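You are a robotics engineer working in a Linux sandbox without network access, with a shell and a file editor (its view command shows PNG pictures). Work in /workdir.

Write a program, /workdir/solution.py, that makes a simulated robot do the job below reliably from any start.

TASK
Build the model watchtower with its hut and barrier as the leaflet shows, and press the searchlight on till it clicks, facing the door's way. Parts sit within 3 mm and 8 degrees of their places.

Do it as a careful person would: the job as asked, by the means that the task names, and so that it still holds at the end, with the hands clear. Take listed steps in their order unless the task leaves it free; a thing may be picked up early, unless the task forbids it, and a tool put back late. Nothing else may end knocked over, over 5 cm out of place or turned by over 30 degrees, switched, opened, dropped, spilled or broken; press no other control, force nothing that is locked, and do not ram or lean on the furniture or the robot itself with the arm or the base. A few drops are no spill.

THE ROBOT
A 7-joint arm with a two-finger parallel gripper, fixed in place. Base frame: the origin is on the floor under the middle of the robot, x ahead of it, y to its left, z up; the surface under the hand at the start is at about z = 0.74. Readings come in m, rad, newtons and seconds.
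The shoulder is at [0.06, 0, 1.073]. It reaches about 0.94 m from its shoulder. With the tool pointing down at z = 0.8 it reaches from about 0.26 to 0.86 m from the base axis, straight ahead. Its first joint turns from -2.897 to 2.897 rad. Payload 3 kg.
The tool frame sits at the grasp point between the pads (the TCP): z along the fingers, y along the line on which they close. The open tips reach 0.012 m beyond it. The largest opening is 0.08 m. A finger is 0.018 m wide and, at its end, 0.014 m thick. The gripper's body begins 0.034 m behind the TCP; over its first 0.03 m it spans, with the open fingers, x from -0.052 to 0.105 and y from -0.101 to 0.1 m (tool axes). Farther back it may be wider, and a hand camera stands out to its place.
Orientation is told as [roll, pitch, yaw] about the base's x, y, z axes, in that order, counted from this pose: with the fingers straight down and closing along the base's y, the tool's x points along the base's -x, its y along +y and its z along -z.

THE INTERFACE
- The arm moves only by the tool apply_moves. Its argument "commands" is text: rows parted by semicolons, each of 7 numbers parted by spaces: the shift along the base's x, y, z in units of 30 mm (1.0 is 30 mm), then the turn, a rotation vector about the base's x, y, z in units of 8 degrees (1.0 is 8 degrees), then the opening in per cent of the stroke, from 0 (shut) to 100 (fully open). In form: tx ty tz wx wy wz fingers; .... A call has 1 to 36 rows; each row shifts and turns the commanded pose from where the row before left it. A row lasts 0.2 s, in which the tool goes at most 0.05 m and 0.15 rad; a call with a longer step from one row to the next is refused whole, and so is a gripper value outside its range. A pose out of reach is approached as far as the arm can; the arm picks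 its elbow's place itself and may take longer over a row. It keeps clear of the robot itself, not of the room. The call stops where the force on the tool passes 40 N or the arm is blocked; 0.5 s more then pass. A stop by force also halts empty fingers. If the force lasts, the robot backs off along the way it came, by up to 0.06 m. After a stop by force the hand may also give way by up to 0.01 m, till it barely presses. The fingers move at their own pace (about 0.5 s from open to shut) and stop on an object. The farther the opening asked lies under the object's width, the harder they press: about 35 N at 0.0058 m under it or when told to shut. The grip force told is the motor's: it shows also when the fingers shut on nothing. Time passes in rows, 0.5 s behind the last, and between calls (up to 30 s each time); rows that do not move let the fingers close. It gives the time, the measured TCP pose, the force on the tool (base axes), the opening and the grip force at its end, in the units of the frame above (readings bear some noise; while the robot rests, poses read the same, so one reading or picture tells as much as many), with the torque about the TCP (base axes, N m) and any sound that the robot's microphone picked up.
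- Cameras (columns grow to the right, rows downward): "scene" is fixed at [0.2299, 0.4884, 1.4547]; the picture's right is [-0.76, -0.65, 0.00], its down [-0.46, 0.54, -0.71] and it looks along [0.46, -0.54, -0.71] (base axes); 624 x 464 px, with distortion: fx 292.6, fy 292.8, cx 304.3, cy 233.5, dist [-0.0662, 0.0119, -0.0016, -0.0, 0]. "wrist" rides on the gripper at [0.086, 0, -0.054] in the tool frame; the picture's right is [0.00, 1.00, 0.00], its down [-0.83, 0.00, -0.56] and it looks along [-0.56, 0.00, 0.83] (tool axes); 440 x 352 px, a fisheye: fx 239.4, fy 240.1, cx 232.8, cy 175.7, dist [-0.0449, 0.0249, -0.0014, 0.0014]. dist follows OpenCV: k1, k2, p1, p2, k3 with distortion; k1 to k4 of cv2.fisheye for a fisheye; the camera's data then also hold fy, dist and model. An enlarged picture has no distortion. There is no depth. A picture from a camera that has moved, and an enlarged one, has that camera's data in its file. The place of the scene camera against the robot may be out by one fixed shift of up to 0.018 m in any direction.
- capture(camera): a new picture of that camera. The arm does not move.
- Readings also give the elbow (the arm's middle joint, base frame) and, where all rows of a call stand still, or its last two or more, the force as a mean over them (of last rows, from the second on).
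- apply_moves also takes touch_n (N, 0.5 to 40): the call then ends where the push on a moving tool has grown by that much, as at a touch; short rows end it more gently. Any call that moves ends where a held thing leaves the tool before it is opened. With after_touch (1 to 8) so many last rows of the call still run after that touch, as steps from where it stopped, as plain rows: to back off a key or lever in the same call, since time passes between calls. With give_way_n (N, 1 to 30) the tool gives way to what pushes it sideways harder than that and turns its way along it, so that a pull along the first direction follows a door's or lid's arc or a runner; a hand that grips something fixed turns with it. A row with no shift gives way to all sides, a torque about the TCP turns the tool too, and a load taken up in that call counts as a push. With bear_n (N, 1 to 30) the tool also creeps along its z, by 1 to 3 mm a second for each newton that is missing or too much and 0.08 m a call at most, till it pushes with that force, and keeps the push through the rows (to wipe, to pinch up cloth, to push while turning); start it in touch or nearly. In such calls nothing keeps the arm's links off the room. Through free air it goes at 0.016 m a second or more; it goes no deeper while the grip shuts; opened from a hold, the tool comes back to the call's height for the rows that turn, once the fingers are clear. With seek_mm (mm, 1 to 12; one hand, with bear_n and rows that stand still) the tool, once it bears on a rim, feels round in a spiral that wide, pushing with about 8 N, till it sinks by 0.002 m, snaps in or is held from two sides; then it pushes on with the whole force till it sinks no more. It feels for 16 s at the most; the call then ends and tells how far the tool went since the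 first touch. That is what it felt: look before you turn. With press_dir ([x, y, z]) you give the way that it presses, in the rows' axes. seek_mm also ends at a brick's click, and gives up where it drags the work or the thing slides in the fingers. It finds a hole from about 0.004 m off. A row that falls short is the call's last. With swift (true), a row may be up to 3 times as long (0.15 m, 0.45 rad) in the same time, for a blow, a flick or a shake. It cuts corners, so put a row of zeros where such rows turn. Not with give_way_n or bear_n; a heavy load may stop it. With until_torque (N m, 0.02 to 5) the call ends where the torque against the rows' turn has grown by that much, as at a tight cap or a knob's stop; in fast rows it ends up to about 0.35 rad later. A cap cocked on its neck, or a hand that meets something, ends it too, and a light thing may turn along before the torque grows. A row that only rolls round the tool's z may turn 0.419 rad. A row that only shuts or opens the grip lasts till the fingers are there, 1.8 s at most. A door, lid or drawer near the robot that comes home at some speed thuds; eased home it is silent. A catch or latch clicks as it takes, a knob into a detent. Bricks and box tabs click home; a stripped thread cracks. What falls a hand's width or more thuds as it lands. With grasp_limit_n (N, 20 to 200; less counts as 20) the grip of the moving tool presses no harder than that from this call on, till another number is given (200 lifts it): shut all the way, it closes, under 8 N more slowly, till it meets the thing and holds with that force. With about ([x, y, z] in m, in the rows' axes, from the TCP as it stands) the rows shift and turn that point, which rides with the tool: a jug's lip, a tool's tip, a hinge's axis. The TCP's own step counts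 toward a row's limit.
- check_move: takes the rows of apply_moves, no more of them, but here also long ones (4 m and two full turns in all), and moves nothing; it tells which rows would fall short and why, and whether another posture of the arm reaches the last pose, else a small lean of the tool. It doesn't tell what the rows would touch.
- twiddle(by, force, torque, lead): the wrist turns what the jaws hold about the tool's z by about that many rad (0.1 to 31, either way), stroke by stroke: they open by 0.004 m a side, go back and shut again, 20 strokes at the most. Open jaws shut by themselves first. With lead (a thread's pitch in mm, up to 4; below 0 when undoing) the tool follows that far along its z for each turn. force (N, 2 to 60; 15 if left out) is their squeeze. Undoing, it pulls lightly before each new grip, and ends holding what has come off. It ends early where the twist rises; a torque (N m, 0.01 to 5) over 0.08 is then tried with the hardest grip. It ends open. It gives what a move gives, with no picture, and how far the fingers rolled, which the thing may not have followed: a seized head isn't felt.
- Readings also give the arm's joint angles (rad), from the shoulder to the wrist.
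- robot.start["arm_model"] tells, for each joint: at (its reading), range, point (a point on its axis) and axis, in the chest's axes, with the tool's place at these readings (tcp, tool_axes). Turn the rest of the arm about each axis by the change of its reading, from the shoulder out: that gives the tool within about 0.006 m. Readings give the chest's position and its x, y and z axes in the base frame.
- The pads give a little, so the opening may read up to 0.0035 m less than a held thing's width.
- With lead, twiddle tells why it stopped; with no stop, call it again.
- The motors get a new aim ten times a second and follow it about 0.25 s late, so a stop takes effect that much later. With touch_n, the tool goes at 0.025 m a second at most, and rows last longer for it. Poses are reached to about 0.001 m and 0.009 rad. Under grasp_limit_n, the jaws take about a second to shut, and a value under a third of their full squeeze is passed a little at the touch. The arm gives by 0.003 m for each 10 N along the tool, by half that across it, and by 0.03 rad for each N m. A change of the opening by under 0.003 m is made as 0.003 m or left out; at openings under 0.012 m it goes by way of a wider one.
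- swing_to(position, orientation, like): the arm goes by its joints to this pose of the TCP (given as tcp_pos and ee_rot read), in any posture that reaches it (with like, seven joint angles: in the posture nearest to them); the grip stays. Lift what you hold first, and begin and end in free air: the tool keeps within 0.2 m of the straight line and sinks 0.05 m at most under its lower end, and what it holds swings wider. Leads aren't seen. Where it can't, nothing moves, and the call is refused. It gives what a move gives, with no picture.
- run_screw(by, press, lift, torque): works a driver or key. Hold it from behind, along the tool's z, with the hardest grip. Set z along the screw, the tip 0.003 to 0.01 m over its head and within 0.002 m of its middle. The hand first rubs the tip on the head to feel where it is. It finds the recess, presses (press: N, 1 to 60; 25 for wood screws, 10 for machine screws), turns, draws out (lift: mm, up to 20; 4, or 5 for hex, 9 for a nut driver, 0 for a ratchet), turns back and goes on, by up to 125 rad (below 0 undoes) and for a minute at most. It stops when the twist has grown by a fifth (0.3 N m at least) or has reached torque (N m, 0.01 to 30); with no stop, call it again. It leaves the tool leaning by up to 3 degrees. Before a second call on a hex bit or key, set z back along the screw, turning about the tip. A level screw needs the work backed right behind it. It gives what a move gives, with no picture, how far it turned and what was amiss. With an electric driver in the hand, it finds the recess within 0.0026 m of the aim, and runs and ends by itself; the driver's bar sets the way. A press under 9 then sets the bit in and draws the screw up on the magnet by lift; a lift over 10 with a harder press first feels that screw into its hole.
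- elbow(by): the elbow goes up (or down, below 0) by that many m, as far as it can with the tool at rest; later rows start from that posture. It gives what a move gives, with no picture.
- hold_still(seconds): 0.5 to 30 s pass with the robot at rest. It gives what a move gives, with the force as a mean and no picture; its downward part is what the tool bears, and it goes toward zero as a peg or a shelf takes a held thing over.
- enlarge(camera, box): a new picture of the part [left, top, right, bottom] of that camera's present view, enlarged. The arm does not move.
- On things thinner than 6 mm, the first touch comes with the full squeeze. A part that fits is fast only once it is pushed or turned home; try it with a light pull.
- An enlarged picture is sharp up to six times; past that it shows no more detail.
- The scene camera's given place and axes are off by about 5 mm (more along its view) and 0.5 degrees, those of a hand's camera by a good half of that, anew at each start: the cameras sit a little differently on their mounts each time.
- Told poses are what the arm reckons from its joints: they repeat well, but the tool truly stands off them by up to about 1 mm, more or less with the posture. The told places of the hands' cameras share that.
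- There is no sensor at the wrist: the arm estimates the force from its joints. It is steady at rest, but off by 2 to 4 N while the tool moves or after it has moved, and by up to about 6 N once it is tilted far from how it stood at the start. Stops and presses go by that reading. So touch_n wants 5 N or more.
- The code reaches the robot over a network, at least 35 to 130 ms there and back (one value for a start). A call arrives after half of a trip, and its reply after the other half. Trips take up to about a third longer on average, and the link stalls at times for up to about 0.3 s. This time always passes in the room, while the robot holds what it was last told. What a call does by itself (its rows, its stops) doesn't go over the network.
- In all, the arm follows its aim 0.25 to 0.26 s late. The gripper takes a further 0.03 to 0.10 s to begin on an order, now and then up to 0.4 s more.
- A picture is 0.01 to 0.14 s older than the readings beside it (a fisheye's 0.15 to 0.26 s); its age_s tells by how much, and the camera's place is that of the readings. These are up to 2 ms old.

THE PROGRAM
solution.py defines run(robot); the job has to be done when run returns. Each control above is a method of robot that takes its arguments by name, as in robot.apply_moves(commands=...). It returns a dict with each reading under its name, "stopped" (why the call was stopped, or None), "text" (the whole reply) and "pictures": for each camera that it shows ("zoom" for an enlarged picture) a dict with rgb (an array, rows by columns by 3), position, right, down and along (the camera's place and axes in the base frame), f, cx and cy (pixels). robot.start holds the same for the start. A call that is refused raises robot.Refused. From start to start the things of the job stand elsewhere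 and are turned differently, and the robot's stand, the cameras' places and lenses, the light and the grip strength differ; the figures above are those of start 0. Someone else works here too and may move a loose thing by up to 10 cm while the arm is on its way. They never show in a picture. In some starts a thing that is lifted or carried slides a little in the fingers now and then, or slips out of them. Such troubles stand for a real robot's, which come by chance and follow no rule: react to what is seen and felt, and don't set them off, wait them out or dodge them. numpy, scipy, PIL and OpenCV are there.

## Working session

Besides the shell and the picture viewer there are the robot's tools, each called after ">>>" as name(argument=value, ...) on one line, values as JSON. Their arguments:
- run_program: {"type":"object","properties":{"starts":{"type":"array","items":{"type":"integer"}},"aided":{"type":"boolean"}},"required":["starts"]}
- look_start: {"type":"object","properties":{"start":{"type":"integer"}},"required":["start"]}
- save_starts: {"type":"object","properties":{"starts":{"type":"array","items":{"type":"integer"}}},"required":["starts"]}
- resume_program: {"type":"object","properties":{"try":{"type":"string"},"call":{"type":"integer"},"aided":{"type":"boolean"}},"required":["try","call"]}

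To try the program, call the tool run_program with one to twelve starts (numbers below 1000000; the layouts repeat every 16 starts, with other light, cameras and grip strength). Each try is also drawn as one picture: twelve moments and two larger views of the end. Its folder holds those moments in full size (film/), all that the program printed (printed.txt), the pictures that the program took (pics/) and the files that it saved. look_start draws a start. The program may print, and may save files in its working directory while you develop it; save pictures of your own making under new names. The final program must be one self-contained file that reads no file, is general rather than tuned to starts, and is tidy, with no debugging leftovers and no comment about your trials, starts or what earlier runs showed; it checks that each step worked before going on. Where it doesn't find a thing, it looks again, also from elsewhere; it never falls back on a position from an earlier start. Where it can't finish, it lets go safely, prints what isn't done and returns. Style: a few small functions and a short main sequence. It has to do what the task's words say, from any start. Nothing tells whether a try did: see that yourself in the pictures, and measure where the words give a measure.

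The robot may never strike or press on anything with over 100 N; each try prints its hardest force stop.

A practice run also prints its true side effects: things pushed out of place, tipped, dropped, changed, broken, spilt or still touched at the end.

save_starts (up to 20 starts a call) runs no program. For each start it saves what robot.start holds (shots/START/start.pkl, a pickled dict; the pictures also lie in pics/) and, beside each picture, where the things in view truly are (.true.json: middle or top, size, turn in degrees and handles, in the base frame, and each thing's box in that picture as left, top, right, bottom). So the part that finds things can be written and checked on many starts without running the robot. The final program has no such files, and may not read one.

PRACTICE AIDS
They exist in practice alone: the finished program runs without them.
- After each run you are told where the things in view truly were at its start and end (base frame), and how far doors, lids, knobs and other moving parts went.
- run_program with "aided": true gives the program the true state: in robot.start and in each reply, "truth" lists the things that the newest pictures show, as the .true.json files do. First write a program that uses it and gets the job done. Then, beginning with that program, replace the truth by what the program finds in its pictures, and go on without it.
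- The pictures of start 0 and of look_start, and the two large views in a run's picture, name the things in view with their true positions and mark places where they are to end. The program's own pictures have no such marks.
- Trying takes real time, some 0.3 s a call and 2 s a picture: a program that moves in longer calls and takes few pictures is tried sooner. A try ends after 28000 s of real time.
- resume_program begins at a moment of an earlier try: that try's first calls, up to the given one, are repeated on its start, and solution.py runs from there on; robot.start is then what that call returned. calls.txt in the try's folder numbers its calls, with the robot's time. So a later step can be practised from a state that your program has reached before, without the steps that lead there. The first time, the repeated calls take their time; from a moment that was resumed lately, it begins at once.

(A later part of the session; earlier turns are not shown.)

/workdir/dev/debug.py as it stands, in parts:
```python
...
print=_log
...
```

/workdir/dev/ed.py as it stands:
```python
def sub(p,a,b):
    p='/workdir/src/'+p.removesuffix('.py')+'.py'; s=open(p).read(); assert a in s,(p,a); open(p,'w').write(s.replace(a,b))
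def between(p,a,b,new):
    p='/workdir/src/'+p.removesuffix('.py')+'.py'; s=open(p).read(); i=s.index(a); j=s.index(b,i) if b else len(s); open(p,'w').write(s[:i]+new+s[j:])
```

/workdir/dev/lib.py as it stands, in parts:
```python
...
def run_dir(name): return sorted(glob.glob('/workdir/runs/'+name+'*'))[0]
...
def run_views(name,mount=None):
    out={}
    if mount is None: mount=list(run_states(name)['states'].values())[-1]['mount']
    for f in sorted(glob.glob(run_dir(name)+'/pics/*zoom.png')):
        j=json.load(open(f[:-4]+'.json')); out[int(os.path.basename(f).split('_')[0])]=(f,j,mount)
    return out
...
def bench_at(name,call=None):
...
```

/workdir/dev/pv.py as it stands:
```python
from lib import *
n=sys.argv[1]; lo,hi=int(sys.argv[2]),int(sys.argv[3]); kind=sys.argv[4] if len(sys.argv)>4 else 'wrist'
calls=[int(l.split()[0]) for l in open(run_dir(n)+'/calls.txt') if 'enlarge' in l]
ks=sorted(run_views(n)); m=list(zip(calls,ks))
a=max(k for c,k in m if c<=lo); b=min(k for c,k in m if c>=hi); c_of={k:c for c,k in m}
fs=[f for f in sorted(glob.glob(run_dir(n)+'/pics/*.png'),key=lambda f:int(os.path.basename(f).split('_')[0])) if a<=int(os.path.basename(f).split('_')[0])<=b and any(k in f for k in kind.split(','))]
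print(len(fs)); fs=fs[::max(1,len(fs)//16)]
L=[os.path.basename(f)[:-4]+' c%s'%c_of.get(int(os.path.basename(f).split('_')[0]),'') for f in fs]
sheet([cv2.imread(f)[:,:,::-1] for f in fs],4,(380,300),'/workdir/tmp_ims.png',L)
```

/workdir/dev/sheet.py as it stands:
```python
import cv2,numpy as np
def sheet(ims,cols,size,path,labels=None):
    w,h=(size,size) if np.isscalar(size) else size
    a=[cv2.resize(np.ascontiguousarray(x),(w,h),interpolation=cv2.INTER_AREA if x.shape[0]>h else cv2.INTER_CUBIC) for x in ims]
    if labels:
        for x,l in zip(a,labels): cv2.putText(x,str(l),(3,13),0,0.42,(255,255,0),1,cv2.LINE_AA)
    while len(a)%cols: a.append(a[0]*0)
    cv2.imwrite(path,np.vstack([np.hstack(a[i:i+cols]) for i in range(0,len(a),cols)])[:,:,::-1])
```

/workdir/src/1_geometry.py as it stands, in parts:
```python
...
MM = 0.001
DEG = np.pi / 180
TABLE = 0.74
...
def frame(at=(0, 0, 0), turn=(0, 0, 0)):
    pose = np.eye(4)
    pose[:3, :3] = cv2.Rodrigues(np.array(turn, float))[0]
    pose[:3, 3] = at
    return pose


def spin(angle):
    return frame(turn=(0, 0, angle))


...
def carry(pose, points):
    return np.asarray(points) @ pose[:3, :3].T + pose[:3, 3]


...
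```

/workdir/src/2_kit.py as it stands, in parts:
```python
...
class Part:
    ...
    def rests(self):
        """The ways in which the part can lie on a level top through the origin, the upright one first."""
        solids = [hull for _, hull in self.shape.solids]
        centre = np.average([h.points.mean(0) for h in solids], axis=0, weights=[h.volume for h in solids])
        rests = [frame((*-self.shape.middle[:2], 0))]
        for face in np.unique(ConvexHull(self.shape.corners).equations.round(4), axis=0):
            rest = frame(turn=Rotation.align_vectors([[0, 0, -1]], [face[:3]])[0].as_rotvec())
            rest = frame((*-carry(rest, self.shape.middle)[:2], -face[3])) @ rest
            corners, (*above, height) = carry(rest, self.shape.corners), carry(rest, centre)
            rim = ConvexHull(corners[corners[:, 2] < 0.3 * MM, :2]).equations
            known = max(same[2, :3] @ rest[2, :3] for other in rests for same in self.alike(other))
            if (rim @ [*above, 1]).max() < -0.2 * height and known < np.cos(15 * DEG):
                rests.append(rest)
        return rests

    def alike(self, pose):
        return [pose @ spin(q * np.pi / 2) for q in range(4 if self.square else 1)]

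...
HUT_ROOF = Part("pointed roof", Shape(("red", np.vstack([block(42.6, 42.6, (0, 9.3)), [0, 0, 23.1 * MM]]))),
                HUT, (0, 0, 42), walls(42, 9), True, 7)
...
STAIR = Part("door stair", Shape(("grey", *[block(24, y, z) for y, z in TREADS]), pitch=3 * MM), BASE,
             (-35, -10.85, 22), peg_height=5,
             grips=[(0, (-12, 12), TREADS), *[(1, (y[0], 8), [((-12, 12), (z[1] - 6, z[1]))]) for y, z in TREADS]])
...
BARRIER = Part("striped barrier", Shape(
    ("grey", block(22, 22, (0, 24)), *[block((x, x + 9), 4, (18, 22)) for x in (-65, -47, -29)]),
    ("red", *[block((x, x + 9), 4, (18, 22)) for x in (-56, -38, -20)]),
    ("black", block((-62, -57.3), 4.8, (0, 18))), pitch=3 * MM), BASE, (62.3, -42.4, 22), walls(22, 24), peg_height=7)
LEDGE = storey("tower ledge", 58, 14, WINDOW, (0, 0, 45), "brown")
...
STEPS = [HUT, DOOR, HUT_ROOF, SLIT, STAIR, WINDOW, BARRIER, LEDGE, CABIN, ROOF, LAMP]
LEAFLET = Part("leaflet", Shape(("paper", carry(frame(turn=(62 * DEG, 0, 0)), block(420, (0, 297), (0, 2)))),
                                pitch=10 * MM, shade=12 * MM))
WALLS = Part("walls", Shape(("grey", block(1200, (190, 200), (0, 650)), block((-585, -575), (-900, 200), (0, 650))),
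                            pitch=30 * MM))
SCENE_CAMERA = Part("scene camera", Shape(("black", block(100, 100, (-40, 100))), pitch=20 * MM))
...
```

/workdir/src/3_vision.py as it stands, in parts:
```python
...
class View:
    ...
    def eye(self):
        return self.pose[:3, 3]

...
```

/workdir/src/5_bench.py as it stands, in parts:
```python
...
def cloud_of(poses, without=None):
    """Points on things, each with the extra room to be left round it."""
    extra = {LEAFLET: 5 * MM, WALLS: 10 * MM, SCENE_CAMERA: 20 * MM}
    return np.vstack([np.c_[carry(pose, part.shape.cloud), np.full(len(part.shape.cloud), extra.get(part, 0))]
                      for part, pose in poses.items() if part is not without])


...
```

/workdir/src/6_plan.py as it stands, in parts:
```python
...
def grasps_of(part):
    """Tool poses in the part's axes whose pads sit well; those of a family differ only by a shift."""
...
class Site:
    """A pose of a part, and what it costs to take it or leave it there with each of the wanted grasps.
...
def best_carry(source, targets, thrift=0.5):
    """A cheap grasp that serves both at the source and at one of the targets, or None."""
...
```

```bash
cd /workdir && grep -n "stair" runs/034_start201/log.txt | cut -c1-220 | head -30; echo; grep -n "barrier\|TROUBLE" runs/034_start207/log.txt | cut -c1-220 | head -70
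```

```text
3:115 202s plan door stair DRAG grasp [ 0.7  6.  17. ] z[-0.1 -0.8 -0.6] x[-0.1 -0.6  0.8] span26 open40/40 goal[716.7 484.5 740. ] up1.0 j3 0.7/0.7 cpu58
4:121 217s take door stair [ 2.5 -0.8 -0. ] [ 0.  -0.   0.1] m0.92/0.17 [743.2 542.5 749. ] T[743 542 749] y-175 t0
48:226 395s plan door stair STOP grasp [ 0.   0.5 18. ] z[-0.  -0.3 -0.9] x[-0.  -0.9  0.3] span24 open40/40 goal[408.1 394.8 741.9] up1.0 j3 -0.7/0.0 cpu91
49:231 403s take door stair [-0.7 -0.9  0. ] [0.  0.  0.3] m0.92/0.23 [716.  491.3 749. ] T[717 491 749] y180 t0
51:241 418s held door stair [ 0.8 -2.1  1.5] [ 1.6  1.6 -0.3] m0.84/0.17
52:243 422s held door stair [-0.2 -0.1 -0.1] [-0.8 -0.7 -0.1] m0.87/0.17
55:248 428s after door stair [-0.1  0.8 -1.6] [-0.1 -0.2  0.4] m0.94/0.23 [410.7 392.7 749.3] T[411 394 749] y44 t0
56:248 428s plan door stair FINAL grasp [ 0.  -7.  19.5] z[-0.   0.5 -0.9] x[-0.   0.9  0.5] span24 open40/40 goal[525.2 228.8 762. ] up1.0 j3 0.0/0.0 cpu96
57:254 438s take door stair [-1.1  3.  -0.1] [0.  0.  0.3] m0.92/0.15 [409.8 394.9 750.9] T[411 394 749] y44 t0
59:263 452s held door stair [-0.9 -0.4  0.5] [ 0.4  0.  -0.1] m0.79/0.13
64:270 462s after door stair [-0.5 -1.8  0.9] [0.2 0.1 0. ] m0.89/0.12 [523.6 230.8 771.9] T[525 232 771] y-165 t0
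145:464 832s after door stair [ 1.8 -0.2 -0.2] [-0.2  0.2 -0.3] m0.42/0.23 [524.1 235.1 770.8] T[525 232 771] y-165 t0
146:470 844s after door stair [ 1.6 -0.8  0.6] [ 0.   0.4 -0.2] m0.38/0.48 [524.  234.4 771.7] T[525 232 771] y-165 t0
147:477 860s after door stair [ 1.8 -1.7  0.7] [ 0.7  0.5 -0.6] m0.60/0.69 [524.2 233.4 771.7] T[525 232 771] y-165 t0
170:521 920s after door stair [ 0.2 -0.3 -0.2] [0.4 0.  0.4] m0.77/0.26 [524.7 232.7 770.8] T[525 232 771] y-165 t0

80:305 538s plan striped barrier FINAL grasp [ 5.5  0.  21.5] z[-0.6  0.  -0.8] x[-0.8  0.   0.6] span22 open38/38 goal[652.1 200.3 762. ] up1.0 j3 0.7/0.0 cpu119
81:310 552s take striped barrier [ 0.7  0.4 -0.2] [-0.   0.  -0.1] m0.92/0.32 [563.9 308.6 752. ] T[562 309 752] y-157 t0
83:320 571s held striped barrier [-0.  -0.7  0.4] [-0.2  0.   0.4] m0.92/0.28
85:322 575s held striped barrier [ 0.2 -0.2  0.2] [-0.3  0.1  0.1] m0.91/0.28
89:327 582s after striped barrier [-0.4  0.8 -0.2] [-0.2 -0.2 -0.5] m0.91/0.31 [658.1 227.4 773.7] T[657 227 774] y-104 t0
158:457 801s after striped barrier [-0.6 -0.3  0.2] [-0.3  0.2 -0.4] m0.89/0.44 [657.9 226.3 774. ] T[657 227 774] y-104 t0
```

```bash
cd /workdir && wc -l runs/033_start201/calls.txt; grep -c enlarge runs/033_start201/calls.txt; ls runs/033_start201/pics | head -5; OMP_NUM_THREADS=1 python dev/pv.py 033_start201 105 150 zoom; cp tmp_ims.png tmp_a.png; sed -n 112,135p runs/033_start201/calls.txt | tr '\n' ';'; sed -n 195,249p runs/033_start201/calls.txt | tr '\n' ';'
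```

```text
249 runs/033_start201/calls.txt
86
000_scene.json
000_scene.png
000_wrist.json
000_wrist.png
001_zoom.json
112 199.5 s swing_to;113 201.4 s swing_to;114 201.5 s enlarge;115 204.2 s swing_to;116 206.3 s swing_to;117 206.3 s enlarge;118 208.8 s swing_to;119 208.8 s enlarge;120 215.5 s swing_to;121 217.7 s swing_to;122 217.7 s enlarge;123 226.5 s apply_moves;124 228.7 s swing_to;125 229.6 s apply_moves;126 229.7 s enlarge;127 230.7 s apply_moves;128 234.1 s apply_moves;129 235.0 s apply_moves;130 236.4 s apply_moves;131 237.6 s apply_moves;132 239.7 s swing_to;133 241.8 s swing_to;134 244.0 s swing_to;135 244.0 s enlarge;195 349.6 s enlarge;196 350.7 s apply_moves;197 354.0 s apply_moves;198 355.0 s apply_moves;199 356.3 s apply_moves;200 358.1 s apply_moves;201 359.4 s swing_to;202 359.5 s enlarge;203 363.0 s apply_moves;204 363.1 s enlarge;205 366.2 s apply_moves;206 367.1 s apply_moves;207 368.7 s apply_moves;208 369.6 s apply_moves;209 369.7 s enlarge;210 374.7 s swing_to;211 376.8 s swing_to;212 378.9 s swing_to;213 380.9 s swing_to;214 383.0 s swing_to;215 383.1 s enlarge;216 383.7 s enlarge;217 383.8 s enlarge;218 387.7 s swing_to;219 387.8 s enlarge;220 388.5 s enlarge;221 388.6 s enlarge;222 392.4 s swing_to;223 392.4 s enlarge;224 393.2 s enlarge;225 393.3 s enlarge;226 397.1 s swing_to;227 397.2 s enlarge;228 397.9 s enlarge;229 397.9 s enlarge;230 401.5 s swing_to;231 401.5 s enlarge;232 402.2 s enlarge;233 402.3 s enlarge;234 405.9 s swing_to;235 405.9 s enlarge;236 406.6 s enlarge;237 406.7 s enlarge;238 410.2 s swing_to;239 410.3 s enlarge;240 410.9 s enlarge;241 411.0 s enlarge;242 414.4 s swing_to;243 414.4 s enlarge;244 415.1 s enlarge;245 415.2 s enlarge;246 418.7 s swing_to;247 418.8 s enlarge;248 419.4 s enlarge;249 419.5 s enlarge;Traceback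 (most recent call last):
  File "/workdir/dev/pv.py", line 4, in <module>
    ks=sorted(run_views(n)); m=list(zip(calls,ks))
              ~~~~~~~~~^^^
  File "/workdir/dev/lib.py", line 28, in run_views
    if mount is None: mount=list(run_states(name)['states'].values())[-1]['mount']
                                 ~~~~~~~~~~^^^^^^
  File "/workdir/dev/lib.py", line 25, in run_states
    def run_states(name): return pickle.load(open(run_dir(name)+'/states.pkl','rb'))
                                             ~~~~^^^^^^^^^^^^^^^^^^^^^^^^^^^^^^^^^^
FileNotFoundError: [Errno 2] No such file or directory: '/workdir/runs/033_start201/states.pkl'
```

View /workdir/tmp_a.png

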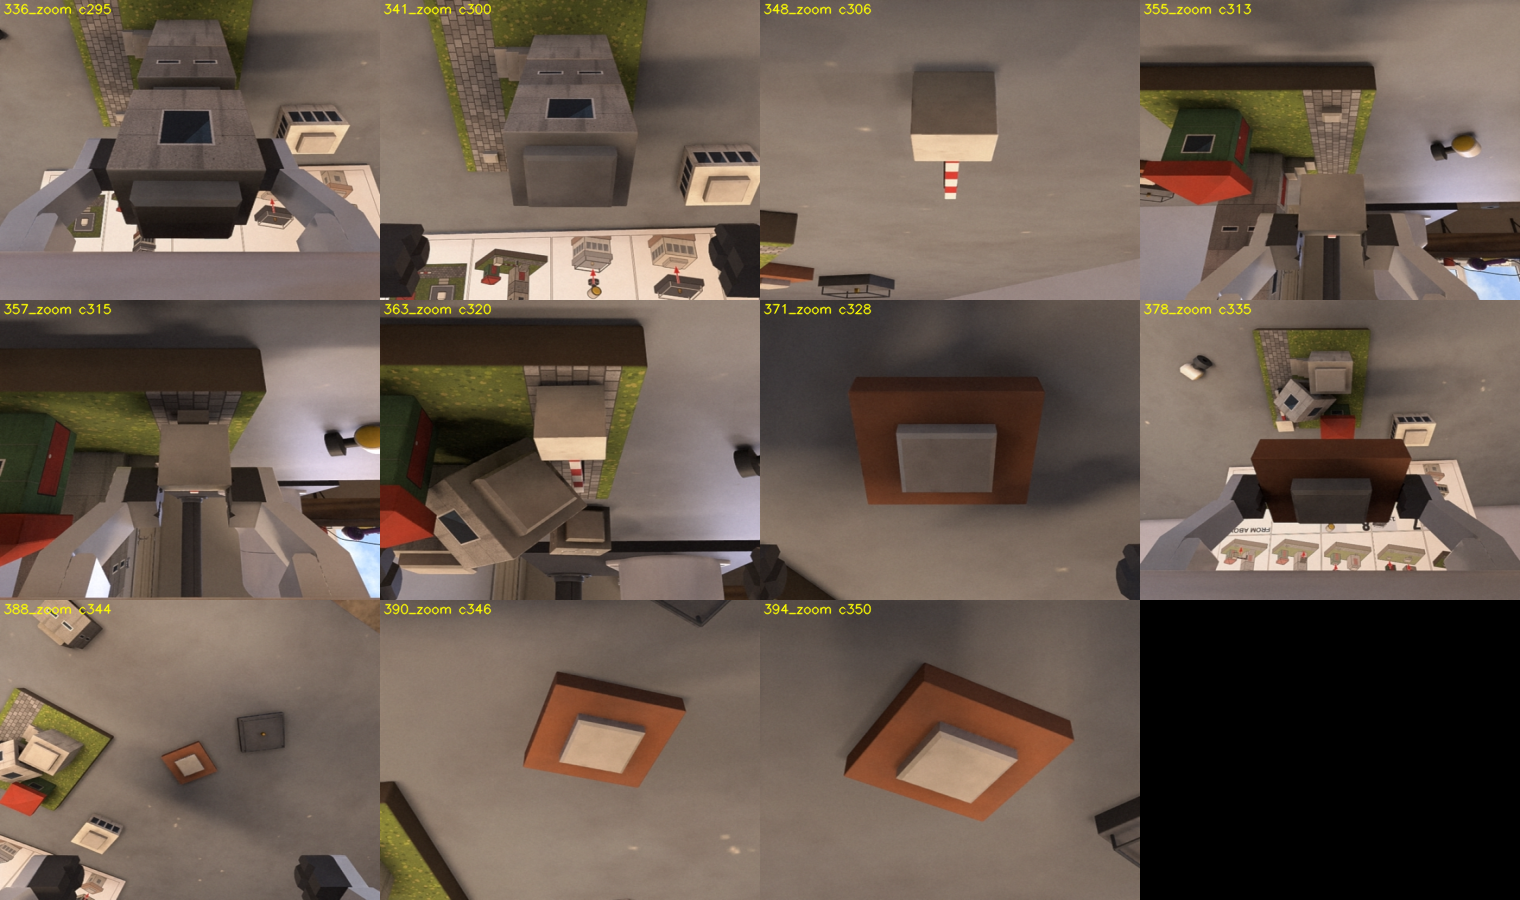

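```bash
cd /workdir && sed -i 's/ks=sorted(run_views(n)); m=list(zip(calls,ks))/ks=sorted(run_views(n,np.eye(4))); m=list(zip(calls,ks))/' dev/pv.py && rm -f tmp_ims.png tmp_a.png && OMP_NUM_THREADS=1 python dev/pv.py 033_start201 88 122 zoom
```

```text
11
```

View /workdir/tmp_ims.png

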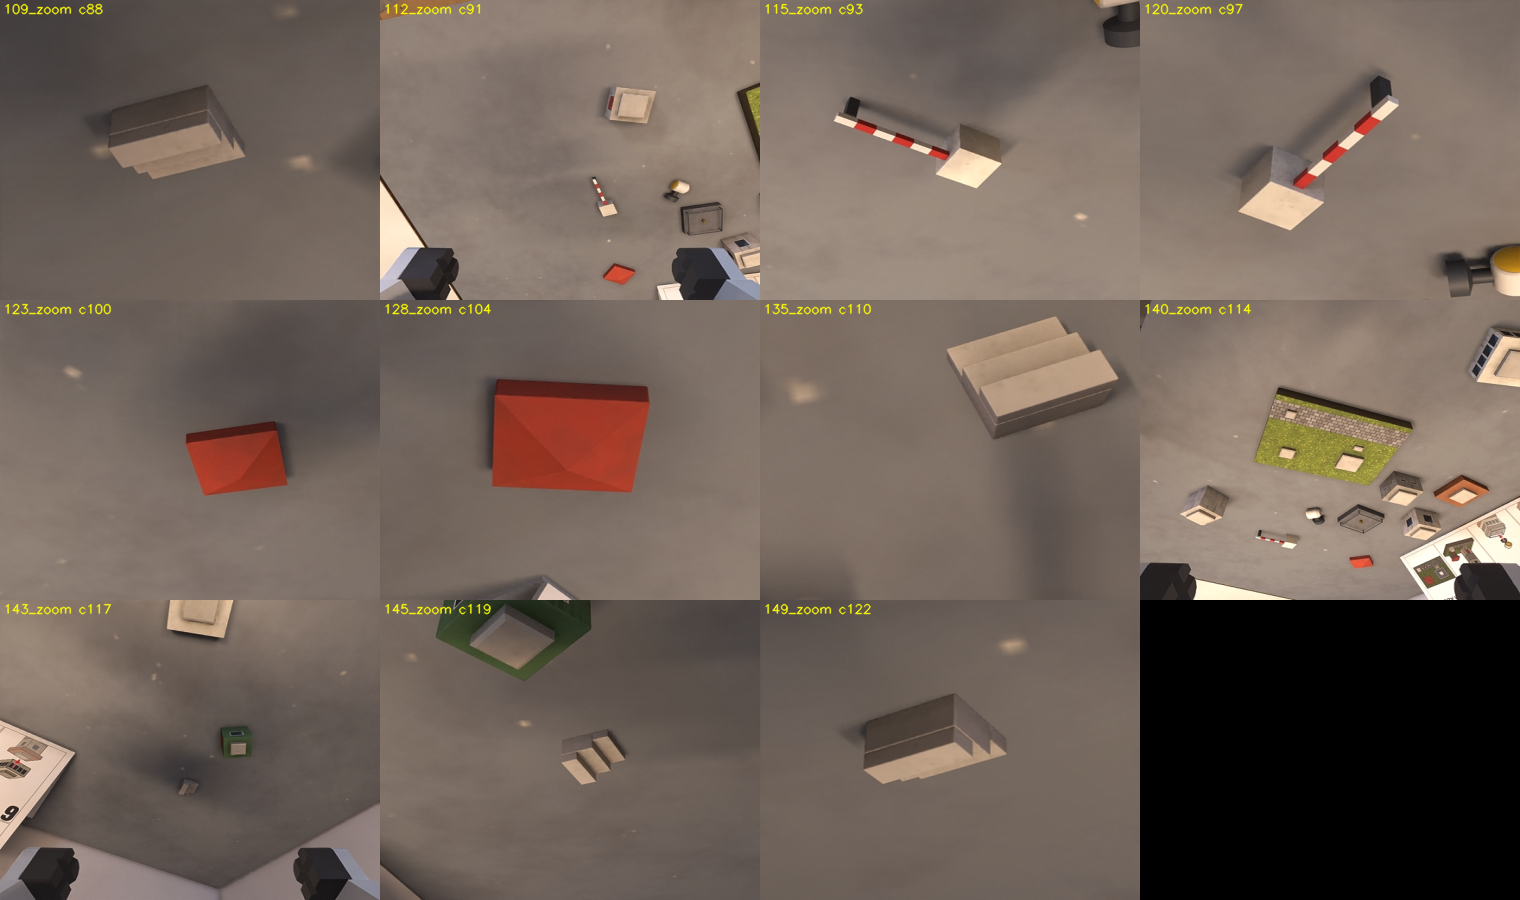

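```bash
cd /workdir && rm -f tmp_ims.png; cat > tmp/a2.py <<'E'
import sys; sys.path.insert(0,'/workdir/dev')
from lib import *
n=sys.argv[1]; lo,hi=int(sys.argv[2]),int(sys.argv[3])
calls=[int(l.split()[0]) for l in open(run_dir(n)+'/calls.txt') if 'enlarge' in l]
V=run_views(n,np.eye(4)); m=[(c,k) for c,k in zip(calls,sorted(V)) if lo<=c<=hi]
print(len(m))
sheet([cv2.imread(V[k][0])[:,:,::-1] for c,k in m],8,(200,170),'/workdir/tmp_ims.png',['c%d'%c for c,k in m])
E
OMP_NUM_THREADS=1 python tmp/a2.py 033_start207 345 500
```

```text
42
```

View /workdir/tmp_ims.png

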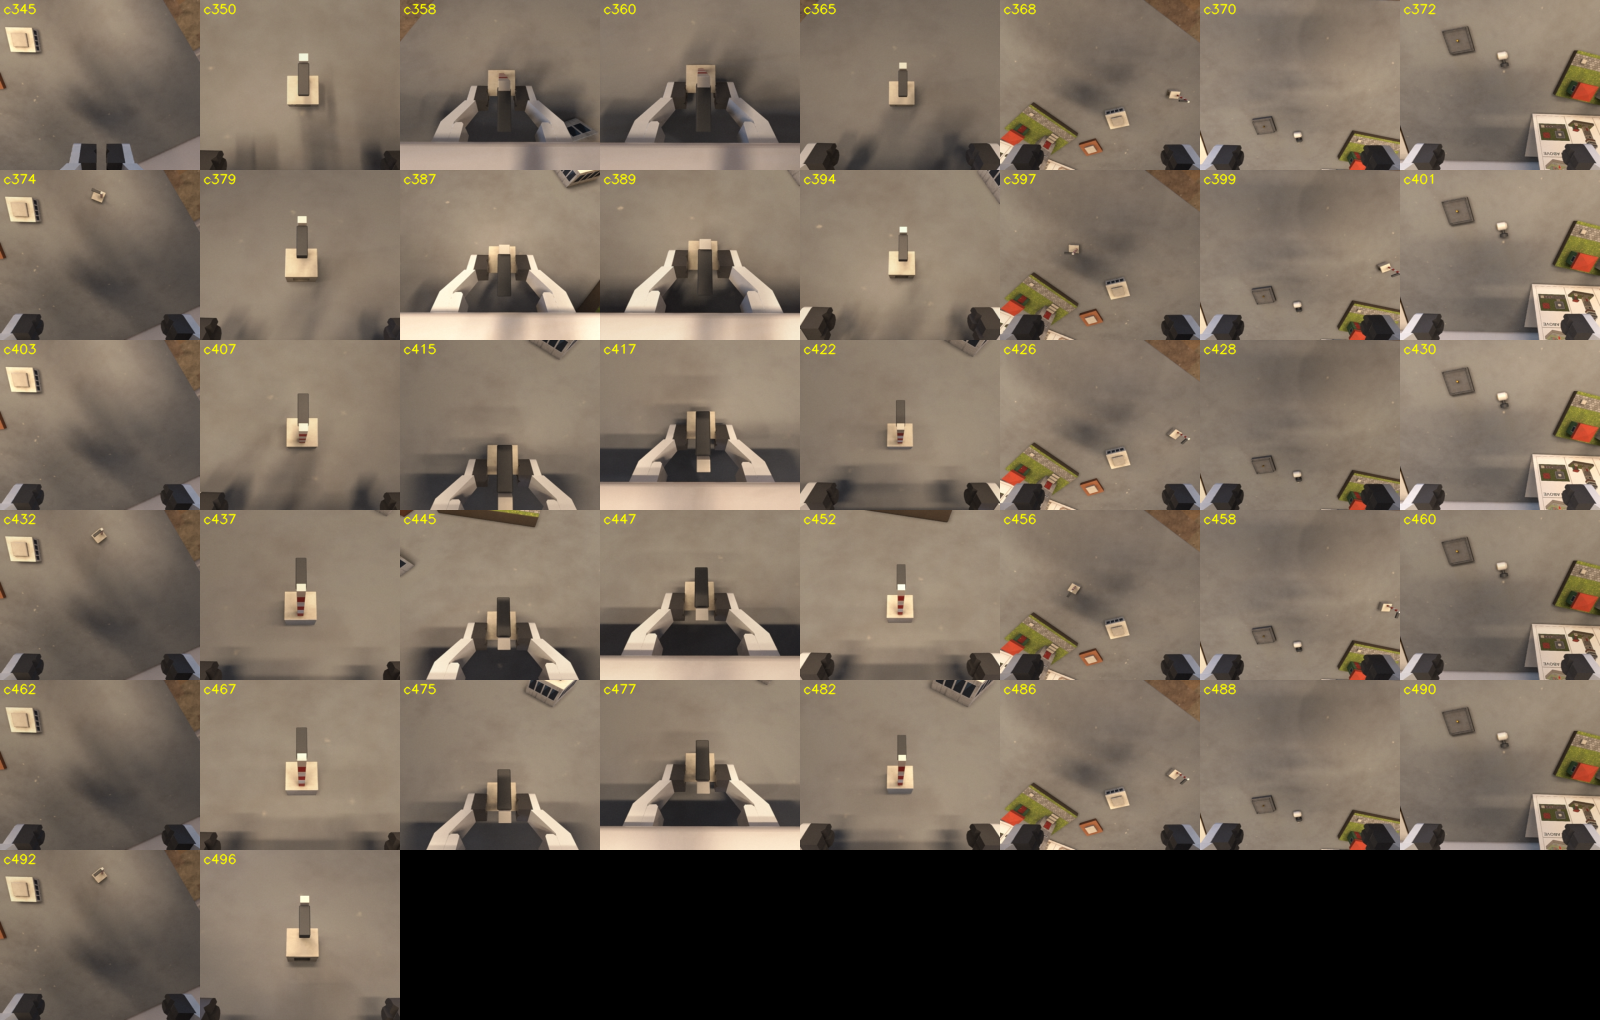

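```bash
cd /workdir && cat dev/fake.py; cat > dev/g1.py <<'E'
from lib import *
b=bench_at('028_start136',320)
b.poses={k:v for k,v in b.poses.items() if k in (LEAFLET,WALLS,SCENE_CAMERA)}
cl=cloud_of(b.poses)
names=sys.argv[1:]
for part in STEPS:
    if names and not any(n in part.name for n in names): continue
    print(part.name,len(grasps_of(part).tools))
    t=time.time()
    sites=[[Site(b,part,frame((.55,.1,TABLE))@spin(a*DEG)@r,cl) for a in range(0,360,60)] for r in part.rests]
    for i,r in enumerate(part.rests):
        row=''
        for j,r2 in enumerate(part.rests):
            tg=sites[j]
            if part.square and r2[2,2]<.99: tg=tg+[Site(b,part,s.pose@spin(q*np.pi/2),cl) for s in sites[j][::2] for q in (1,2,3)]
            n=sum(best_carry(s,tg,np.inf) is not None for s in sites[i])
            row+=' %d'%n
        print('  ',i,'up',r[2,:3],row,flush=True)
    print('  t',round(time.time()-t))
E
cd dev && OMP_NUM_THREADS=1 timeout 550 python g1.py
```

```text
from lib import *
LEAF={}
def fake_bench(i,seed=0):
    class R: start=pickle.load(open(f'/workdir/shots/{i}/start.pkl','rb'))
    b=Bench(R); T=truth_of(i); rng=np.random.default_rng(seed)
    for n,t in T.items():
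        if n in ALL:
            if n=='searchlight': b.poses[LAMP]=frame(t['centre'][:2]+[TABLE])@spin(rng.uniform(0,6.28))@LAMP.rests[rng.choice([1,4])]
            elif n=='leaflet': b.poses[LEAFLET]=b.poses[WALLS]=true_pose(t)@frame((0,-.025,0))
            else: b.poses[ALL[n]]=true_pose(t)

    return b
_fb=fake_bench
def fake_bench(i,seed=0):
    b=_fb(i,seed)
    for r in sorted(glob.glob('/workdir/runs/0*')):
        if int(r.split('start')[1])%16==i and os.path.exists(r+'/states.pkl'):
            S=pickle.load(open(r+'/states.pkl','rb'))['states']; s=S[min(S)]
            if len(s['built'])==1 and 'leaflet' in s['poses']:
                for n,p in s['poses'].items():
                    if n in ALL and ALL[n] not in b.poses: b.poses[ALL[n]]=p
                b.poses[WALLS]=b.poses[LEAFLET]
    return b
sentry hut 29280
   0 up [0. 0. 1.]  6 6 6 6 0 6
   1 up [1. 0. 0.]  6 6 0 0 6 0
   2 up [ 0.01  1.   -0.  ]  6 0 6 0 6 0
   3 up [ 0. -1.  0.]  6 0 0 6 6 0
   4 up [-0.  0. -1.]  0 6 6 6 6 6
   5 up [-1.  0.  0.]  6 0 0 0 6 6
  t 10
door storey 24808
   0 up [0. 0. 1.]  6 6 6 0 6 6
   1 up [1. 0. 0.]  6 6 0 6 0 0
   2 up [0. 1. 0.]  6 0 6 6 0 0
   3 up [-0.  0. -1.]  0 6 6 6 6 6
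   4 up [ 0. -1.  0.]  6 0 0 6 6 0
   5 up [-1.  0.  0.]  6 0 0 6 0 6
  t 9
pointed roof 30240
   0 up [0. 0. 1.]  6 0
   1 up [ 0.54  0.   -0.84]  0 6
  t 3
slit storey 25352
   0 up [0. 0. 1.]  6 6 0
   1 up [1.   0.01 0.  ]  6 6 6
   2 up [-0.  0. -1.]  0 6 6
  t 8
door stair 55539
   0 up [0. 0. 1.]  6 0 0 0 0
   1 up [1. 0. 0.]  0 6 0 0 0
   2 up [ 0.   0.6 -0.8]  0 0 6 0 0
   3 up [ 0. -1.  0.]  0 0 0 6 0
   4 up [-1.  0.  0.]  0 0 0 0 6
  t 9
window storey 21888
   0 up [0. 0. 1.]  6 6 0
   1 up [1. 0. 0.]  6 6 6
   2 up [-0.  0. -1.]  0 6 6
  t 7
striped barrier 29780
   0 up [0. 0. 1.]  6 0 0 0 0
   1 up [0. 1. 0.]  0 6 0 0 0
   2 up [-0.  0. -1.]  0 0 6 0 0
   3 up [ 0. -1.  0.]  0 0 0 6 0
   4 up [-1.  0.  0.]  0 0 0 0 6
  t 7
tower ledge 33480
   0 up [0. 0. 1.]  6 0
   1 up [-0.  0. -1.]  0 6
  t 3
lookout cabin 28736
   0 up [0. 0. 1.]  6 6 0
   1 up [1. 0. 0.]  6 6 6
   2 up [-0.  0. -1.]  0 6 6
  t 8
railed roof 32520
   0 up [0. 0. 1.]  6 6 0
   1 up [1. 0. 0.]  6 6 6
   2 up [-0.  0. -1.]  0 6 6
  t 9
searchlight 26840
   0 up [0. 0. 1.]  6 6 6 6 6
   1 up [1. 0. 0.]  6 6 0 0 0
   2 up [0.08 0.99 0.08]  6 0 6 0 0
   3 up [ 0.03 -1.    0.06]  6 0 0 6 0
   4 up [-1.  0.  0.]  6 0 0 0 6
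  t 6
```

```bash
cd /workdir && cat > tmp/a3.py <<'E'
import sys; sys.path.insert(0,'/workdir/dev')
from lib import *
for part in STEPS:
    solids = [hull for _, hull in part.shape.solids]
    centre = np.average([h.points.mean(0) for h in solids], axis=0, weights=[h.volume for h in solids])
    out=[]
    for face in np.unique(ConvexHull(part.shape.corners).equations.round(4), axis=0):
        rest = frame(turn=Rotation.align_vectors([[0, 0, -1]], [face[:3]])[0].as_rotvec())
        rest = frame((*-carry(rest, part.shape.middle)[:2], -face[3])) @ rest
        corners, (*above, height) = carry(rest, part.shape.corners), carry(rest, centre)
        rim = ConvexHull(corners[corners[:, 2] < 0.3 * MM, :2]).equations
        m=-(rim @ [*above, 1]).max()/height
        known=max(same[2, :3] @ rest[2, :3] for other in part.rests for same in part.alike(other))
        if m>-0.05 and known<np.cos(10*DEG): out.append('%s %.2f'%(rest[2,:3],m))
    print(part.name,centre/MM,out[:12])
E
OMP_NUM_THREADS=1 python tmp/a3.py; sed -n 1,75p src/1_geometry.py
```

```text
sentry hut [ 0.   -0.05 22.12] ['[ 0.59  0.   -0.81] 0.07', '[ 0.    0.59 -0.81] 0.07', '[ 0.   -0.59 -0.81] 0.07', '[-0.59  0.   -0.81] 0.07']
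door storey [-0.   -0.04 28.09] ['[ 0.69  0.   -0.73] -0.01', '[ 0.    0.69 -0.73] -0.01', '[ 0.   -0.69 -0.73] -0.01', '[-0.69  0.   -0.73] -0.01']
pointed roof [0.  0.  6.7] ['[1. 0. 0.] 0.12', '[0. 1. 0.] 0.12', '[ 0. -1.  0.] 0.12', '[-1.  0.  0.] 0.12']
slit storey [-0.    0.   21.16] ['[ 0.69  0.   -0.73] 0.16', '[ 0.    0.69 -0.73] 0.16', '[ 0.   -0.69 -0.73] 0.16', '[-0.69  0.   -0.73] 0.16']
door stair [-0.   -1.33  7.  ] []
window storey [-0.    0.   24.62] ['[ 0.69  0.   -0.73] 0.07', '[ 0.    0.69 -0.73] 0.07', '[ 0.   -0.69 -0.73] 0.07', '[-0.69  0.   -0.73] 0.07']
striped barrier [-4.43  0.   12.44] ['[0.99 0.   0.16] 0.04']
tower ledge [-0.    0.    8.62] ['[1. 0. 0.] 0.19', '[0. 1. 0.] 0.19', '[ 0. -1.  0.] 0.19', '[-1.  0.  0.] 0.19']
lookout cabin [-0.    0.   19.51] ['[ 0.51  0.   -0.86] 0.03', '[ 0.    0.51 -0.86] 0.03', '[ 0.   -0.51 -0.86] 0.03', '[-0.51  0.   -0.86] 0.03']
railed roof [-0.   -0.    6.81] ['[ 0.96  0.   -0.29] 0.07', '[ 0.    0.96 -0.29] 0.07', '[ 0.   -0.96 -0.29] 0.07', '[-0.96  0.   -0.29] 0.07']
searchlight [-0.   -0.6  20.96] ['[ 0.7  -0.7   0.08] 0.12', '[0.7  0.7  0.16] 0.07', '[0.69 0.71 0.15] 0.08', '[ 0.45 -0.89  0.1 ] 0.03', '[ 0.16  0.   -0.99] 0.03', '[ 0.11 -0.7  -0.7 ] -0.04', '[-0.11  0.99  0.08] 0.17', '[-0.11 -0.7  -0.7 ] -0.04', '[-0.16 -0.98  0.08] 0.01', '[-0.16  0.98  0.1 ] 0.03', '[-0.16 -0.98  0.08] 0.02', '[-0.16  0.   -0.99] 0.03']
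"""Builds the model watchtower, leaflet step by leaflet step.

Every part is a small solid model whose edges are fitted to enlarged wrist pictures. A planner picks
grasps and ways that the arm reaches and that keep the hand clear; a part that cannot go to its
place in one grasp is set down and taken anew. Shapes are given in mm, all else in m and rad.
"""
import collections
import contextlib
import copy
import functools
import itertools

import cv2
import numpy as np
from scipy.optimize import least_squares
from scipy.spatial import ConvexHull
from scipy.spatial.distance import cdist
from scipy.spatial.transform import Rotation

MM = 0.001
DEG = np.pi / 180
TABLE = 0.74


class Trouble(Exception):
    """A step did not work; the text says why."""


class FellShort(Trouble):
    """The arm could not reach a pose, but met nothing."""


# ---------------------------------------------------------------- poses (4 x 4 matrices)

def frame(at=(0, 0, 0), turn=(0, 0, 0)):
    pose = np.eye(4)
    pose[:3, :3] = cv2.Rodrigues(np.array(turn, float))[0]
    pose[:3, 3] = at
    return pose


def spin(angle):
    return frame(turn=(0, 0, angle))


def inverse(pose):
    back = np.eye(4)
    back[:3, :3] = pose[:3, :3].T
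    back[:3, 3] = -pose[:3, 3] @ pose[:3, :3]
    return back


def carry(pose, points):
    return np.asarray(points) @ pose[:3, :3].T + pose[:3, 3]


def raised(pose, height):
    return frame((0, 0, height)) @ pose


def levelled(pose):
    return frame(pose[:3, 3]) @ spin(bearing(pose[:, 0]))


def difference(start, end):
    """Shift and rotation vector, in the outer axes, that lead from one pose to another."""
    return end[:3, 3] - start[:3, 3], cv2.Rodrigues(end[:3, :3] @ start[:3, :3].T)[0].ravel()


def nudged(pose, shift, turn):
    moved = frame(turn=turn) @ pose
    moved[:3, 3] = pose[:3, 3] + shift
    return moved
```

```bash
cd /workdir && cat > tmp/e.py <<'E'
import sys; sys.path.insert(0,'/workdir/dev')
from ed import *
sub('2_kit.py','max() < -0.2 * height','max() < -0.15 * height')
E
python tmp/e.py; cat > dev/g2.py <<'E'
from lib import *
b=bench_at('028_start136',320)
b.poses={k:v for k,v in b.poses.items() if k in (LEAFLET,WALLS,SCENE_CAMERA)}
cl=cloud_of(b.poses)
for part in (HUT_ROOF,STAIR,BARRIER,LEDGE):
    print(part.name,len(grasps_of(part).tools))
    for i,r in enumerate(part.rests[1:],1):
      for a in (0,120,240):
        t=time.time()
        pose=frame((.55,.1,TABLE))@spin(a*DEG)@r; s=Site(b,part,pose,cl); ok=s.strain<np.inf
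        turned=[(ax,an,pose@frame(turn=np.eye(3)[ax]*an*DEG)) for ax in (0,1) for an in range(-150,151,10) if abs(an)>=50]
        res=[]
        for gap in (2,12,22):
            for ax,an,l in sorted(turned,key=lambda x:-x[2][2,2]):
                if l[2,2]<pose[2,2]+.3: res.append('none'); break
                c=carry(l,part.shape.corners); l=frame(-np.r_[c[:,:2].mean(0),c[:,2].min()-gap*MM])@l
                p=best_carry(s,[Site(b,part,frame((.55,.1,TABLE))@spin(y*DEG)@l,cl,ok) for y in range(0,360,90)],np.inf)
                if p: res.append('ax%d %d -> %.0f'%(ax,an,np.arccos(l[2,2].clip(-1,1))/DEG)); break
        print('  ',i,r[2,:3],a,res,round(time.time()-t),flush=True)
E
cd dev && OMP_NUM_THREADS=1 timeout 570 python g2.py
```

```text
pointed roof 30240
   1 [ 0.54  0.   -0.84] 0 ['ax1 90 -> 57', 'ax1 100 -> 47', 'ax1 100 -> 47'] 4
   1 [ 0.54  0.   -0.84] 120 ['ax1 90 -> 57', 'ax1 100 -> 47', 'ax1 110 -> 37'] 4
   1 [ 0.54  0.   -0.84] 240 ['ax1 90 -> 57', 'ax1 100 -> 47', 'ax1 110 -> 37'] 3
door stair 55539
   1 [1. 0. 0.] 0 ['ax1 80 -> 10', 'ax1 80 -> 10', 'ax1 90 -> 0'] 3
   1 [1. 0. 0.] 120 ['ax1 80 -> 10', 'ax1 80 -> 10', 'ax1 90 -> 0'] 3
   1 [1. 0. 0.] 240 ['ax1 80 -> 10', 'ax1 80 -> 10', 'ax1 90 -> 0'] 3
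   2 [ 0.   0.6 -0.8] 0 ['ax0 -80 -> 63', 'ax0 -90 -> 53', 'ax0 -100 -> 43'] 7
   2 [ 0.   0.6 -0.8] 120 ['ax0 -80 -> 63', 'ax0 -90 -> 53', 'ax0 -100 -> 43'] 8
   2 [ 0.   0.6 -0.8] 240 ['ax0 -80 -> 63', 'ax0 -90 -> 53', 'ax0 -90 -> 53'] 9
   3 [ 0. -1.  0.] 0 ['ax0 80 -> 10', 'ax0 90 -> 0', 'ax0 90 -> 0'] 1
   3 [ 0. -1.  0.] 120 ['ax0 80 -> 10', 'ax0 90 -> 0', 'ax0 90 -> 0'] 1
   3 [ 0. -1.  0.] 240 ['ax0 80 -> 10', 'ax0 90 -> 0', 'ax0 90 -> 0'] 1
   4 [-1.  0.  0.] 0 ['ax1 -80 -> 10', 'ax1 -80 -> 10', 'ax1 -90 -> 0'] 3
   4 [-1.  0.  0.] 120 ['ax1 -80 -> 10', 'ax1 -80 -> 10', 'ax1 -90 -> 0'] 3
   4 [-1.  0.  0.] 240 ['ax1 -80 -> 10', 'ax1 -80 -> 10', 'ax1 -90 -> 0'] 3
striped barrier 29780
   1 [0. 1. 0.] 0 ['ax0 -80 -> 10', 'ax0 -80 -> 10', 'ax0 -90 -> 0'] 2
   1 [0. 1. 0.] 120 ['ax0 -80 -> 10', 'ax0 -80 -> 10', 'ax0 -90 -> 0'] 2
   1 [0. 1. 0.] 240 ['ax0 -80 -> 10', 'ax0 -80 -> 10', 'ax0 -90 -> 0'] 2
   2 [-0.  0. -1.] 0 ['ax1 110 -> 70', 'ax1 110 -> 70', 'ax1 120 -> 60'] 7
   2 [-0.  0. -1.] 120 ['ax1 120 -> 60', 'ax1 120 -> 60', 'ax1 120 -> 60'] 6
   2 [-0.  0. -1.] 240 ['ax1 120 -> 60', 'ax1 120 -> 60', 'ax1 120 -> 60'] 6
   3 [ 0. -1.  0.] 0 ['ax0 80 -> 10', 'ax0 80 -> 10', 'ax0 90 -> 0'] 2
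   3 [ 0. -1.  0.] 120 ['ax0 80 -> 10', 'ax0 80 -> 10', 'ax0 90 -> 0'] 2
   3 [ 0. -1.  0.] 240 ['ax0 80 -> 10', 'ax0 80 -> 10', 'ax0 90 -> 0'] 2
   4 [-1.  0.  0.] 0 ['ax1 -90 -> 0', 'ax1 -90 -> 0', 'ax1 -90 -> 0'] 1
   4 [-1.  0.  0.] 120 ['ax1 -90 -> 0', 'ax1 -90 -> 0', 'ax1 -90 -> 0'] 1
   4 [-1.  0.  0.] 240 ['ax1 -90 -> 0', 'ax1 -90 -> 0', 'ax1 -90 -> 0'] 1
tower ledge 33480
   1 [1. 0. 0.] 0 ['ax1 90 -> 0', 'ax1 90 -> 0', 'ax1 90 -> 0'] 1
   1 [1. 0. 0.] 120 ['ax1 90 -> 0', 'ax1 90 -> 0', 'ax1 90 -> 0'] 1
   1 [1. 0. 0.] 240 ['ax1 90 -> 0', 'ax1 90 -> 0', 'ax1 90 -> 0'] 1
   2 [-0.  0. -1.] 0 ['ax1 -100 -> 80', 'ax1 -110 -> 70', 'ax1 -110 -> 70'] 7
   2 [-0.  0. -1.] 120 ['ax1 -100 -> 80', 'ax1 -110 -> 70', 'ax1 -110 -> 70'] 9
   2 [-0.  0. -1.] 240 ['ax1 -100 -> 80', 'ax1 -110 -> 70', 'ax1 -110 -> 70'] 8
```

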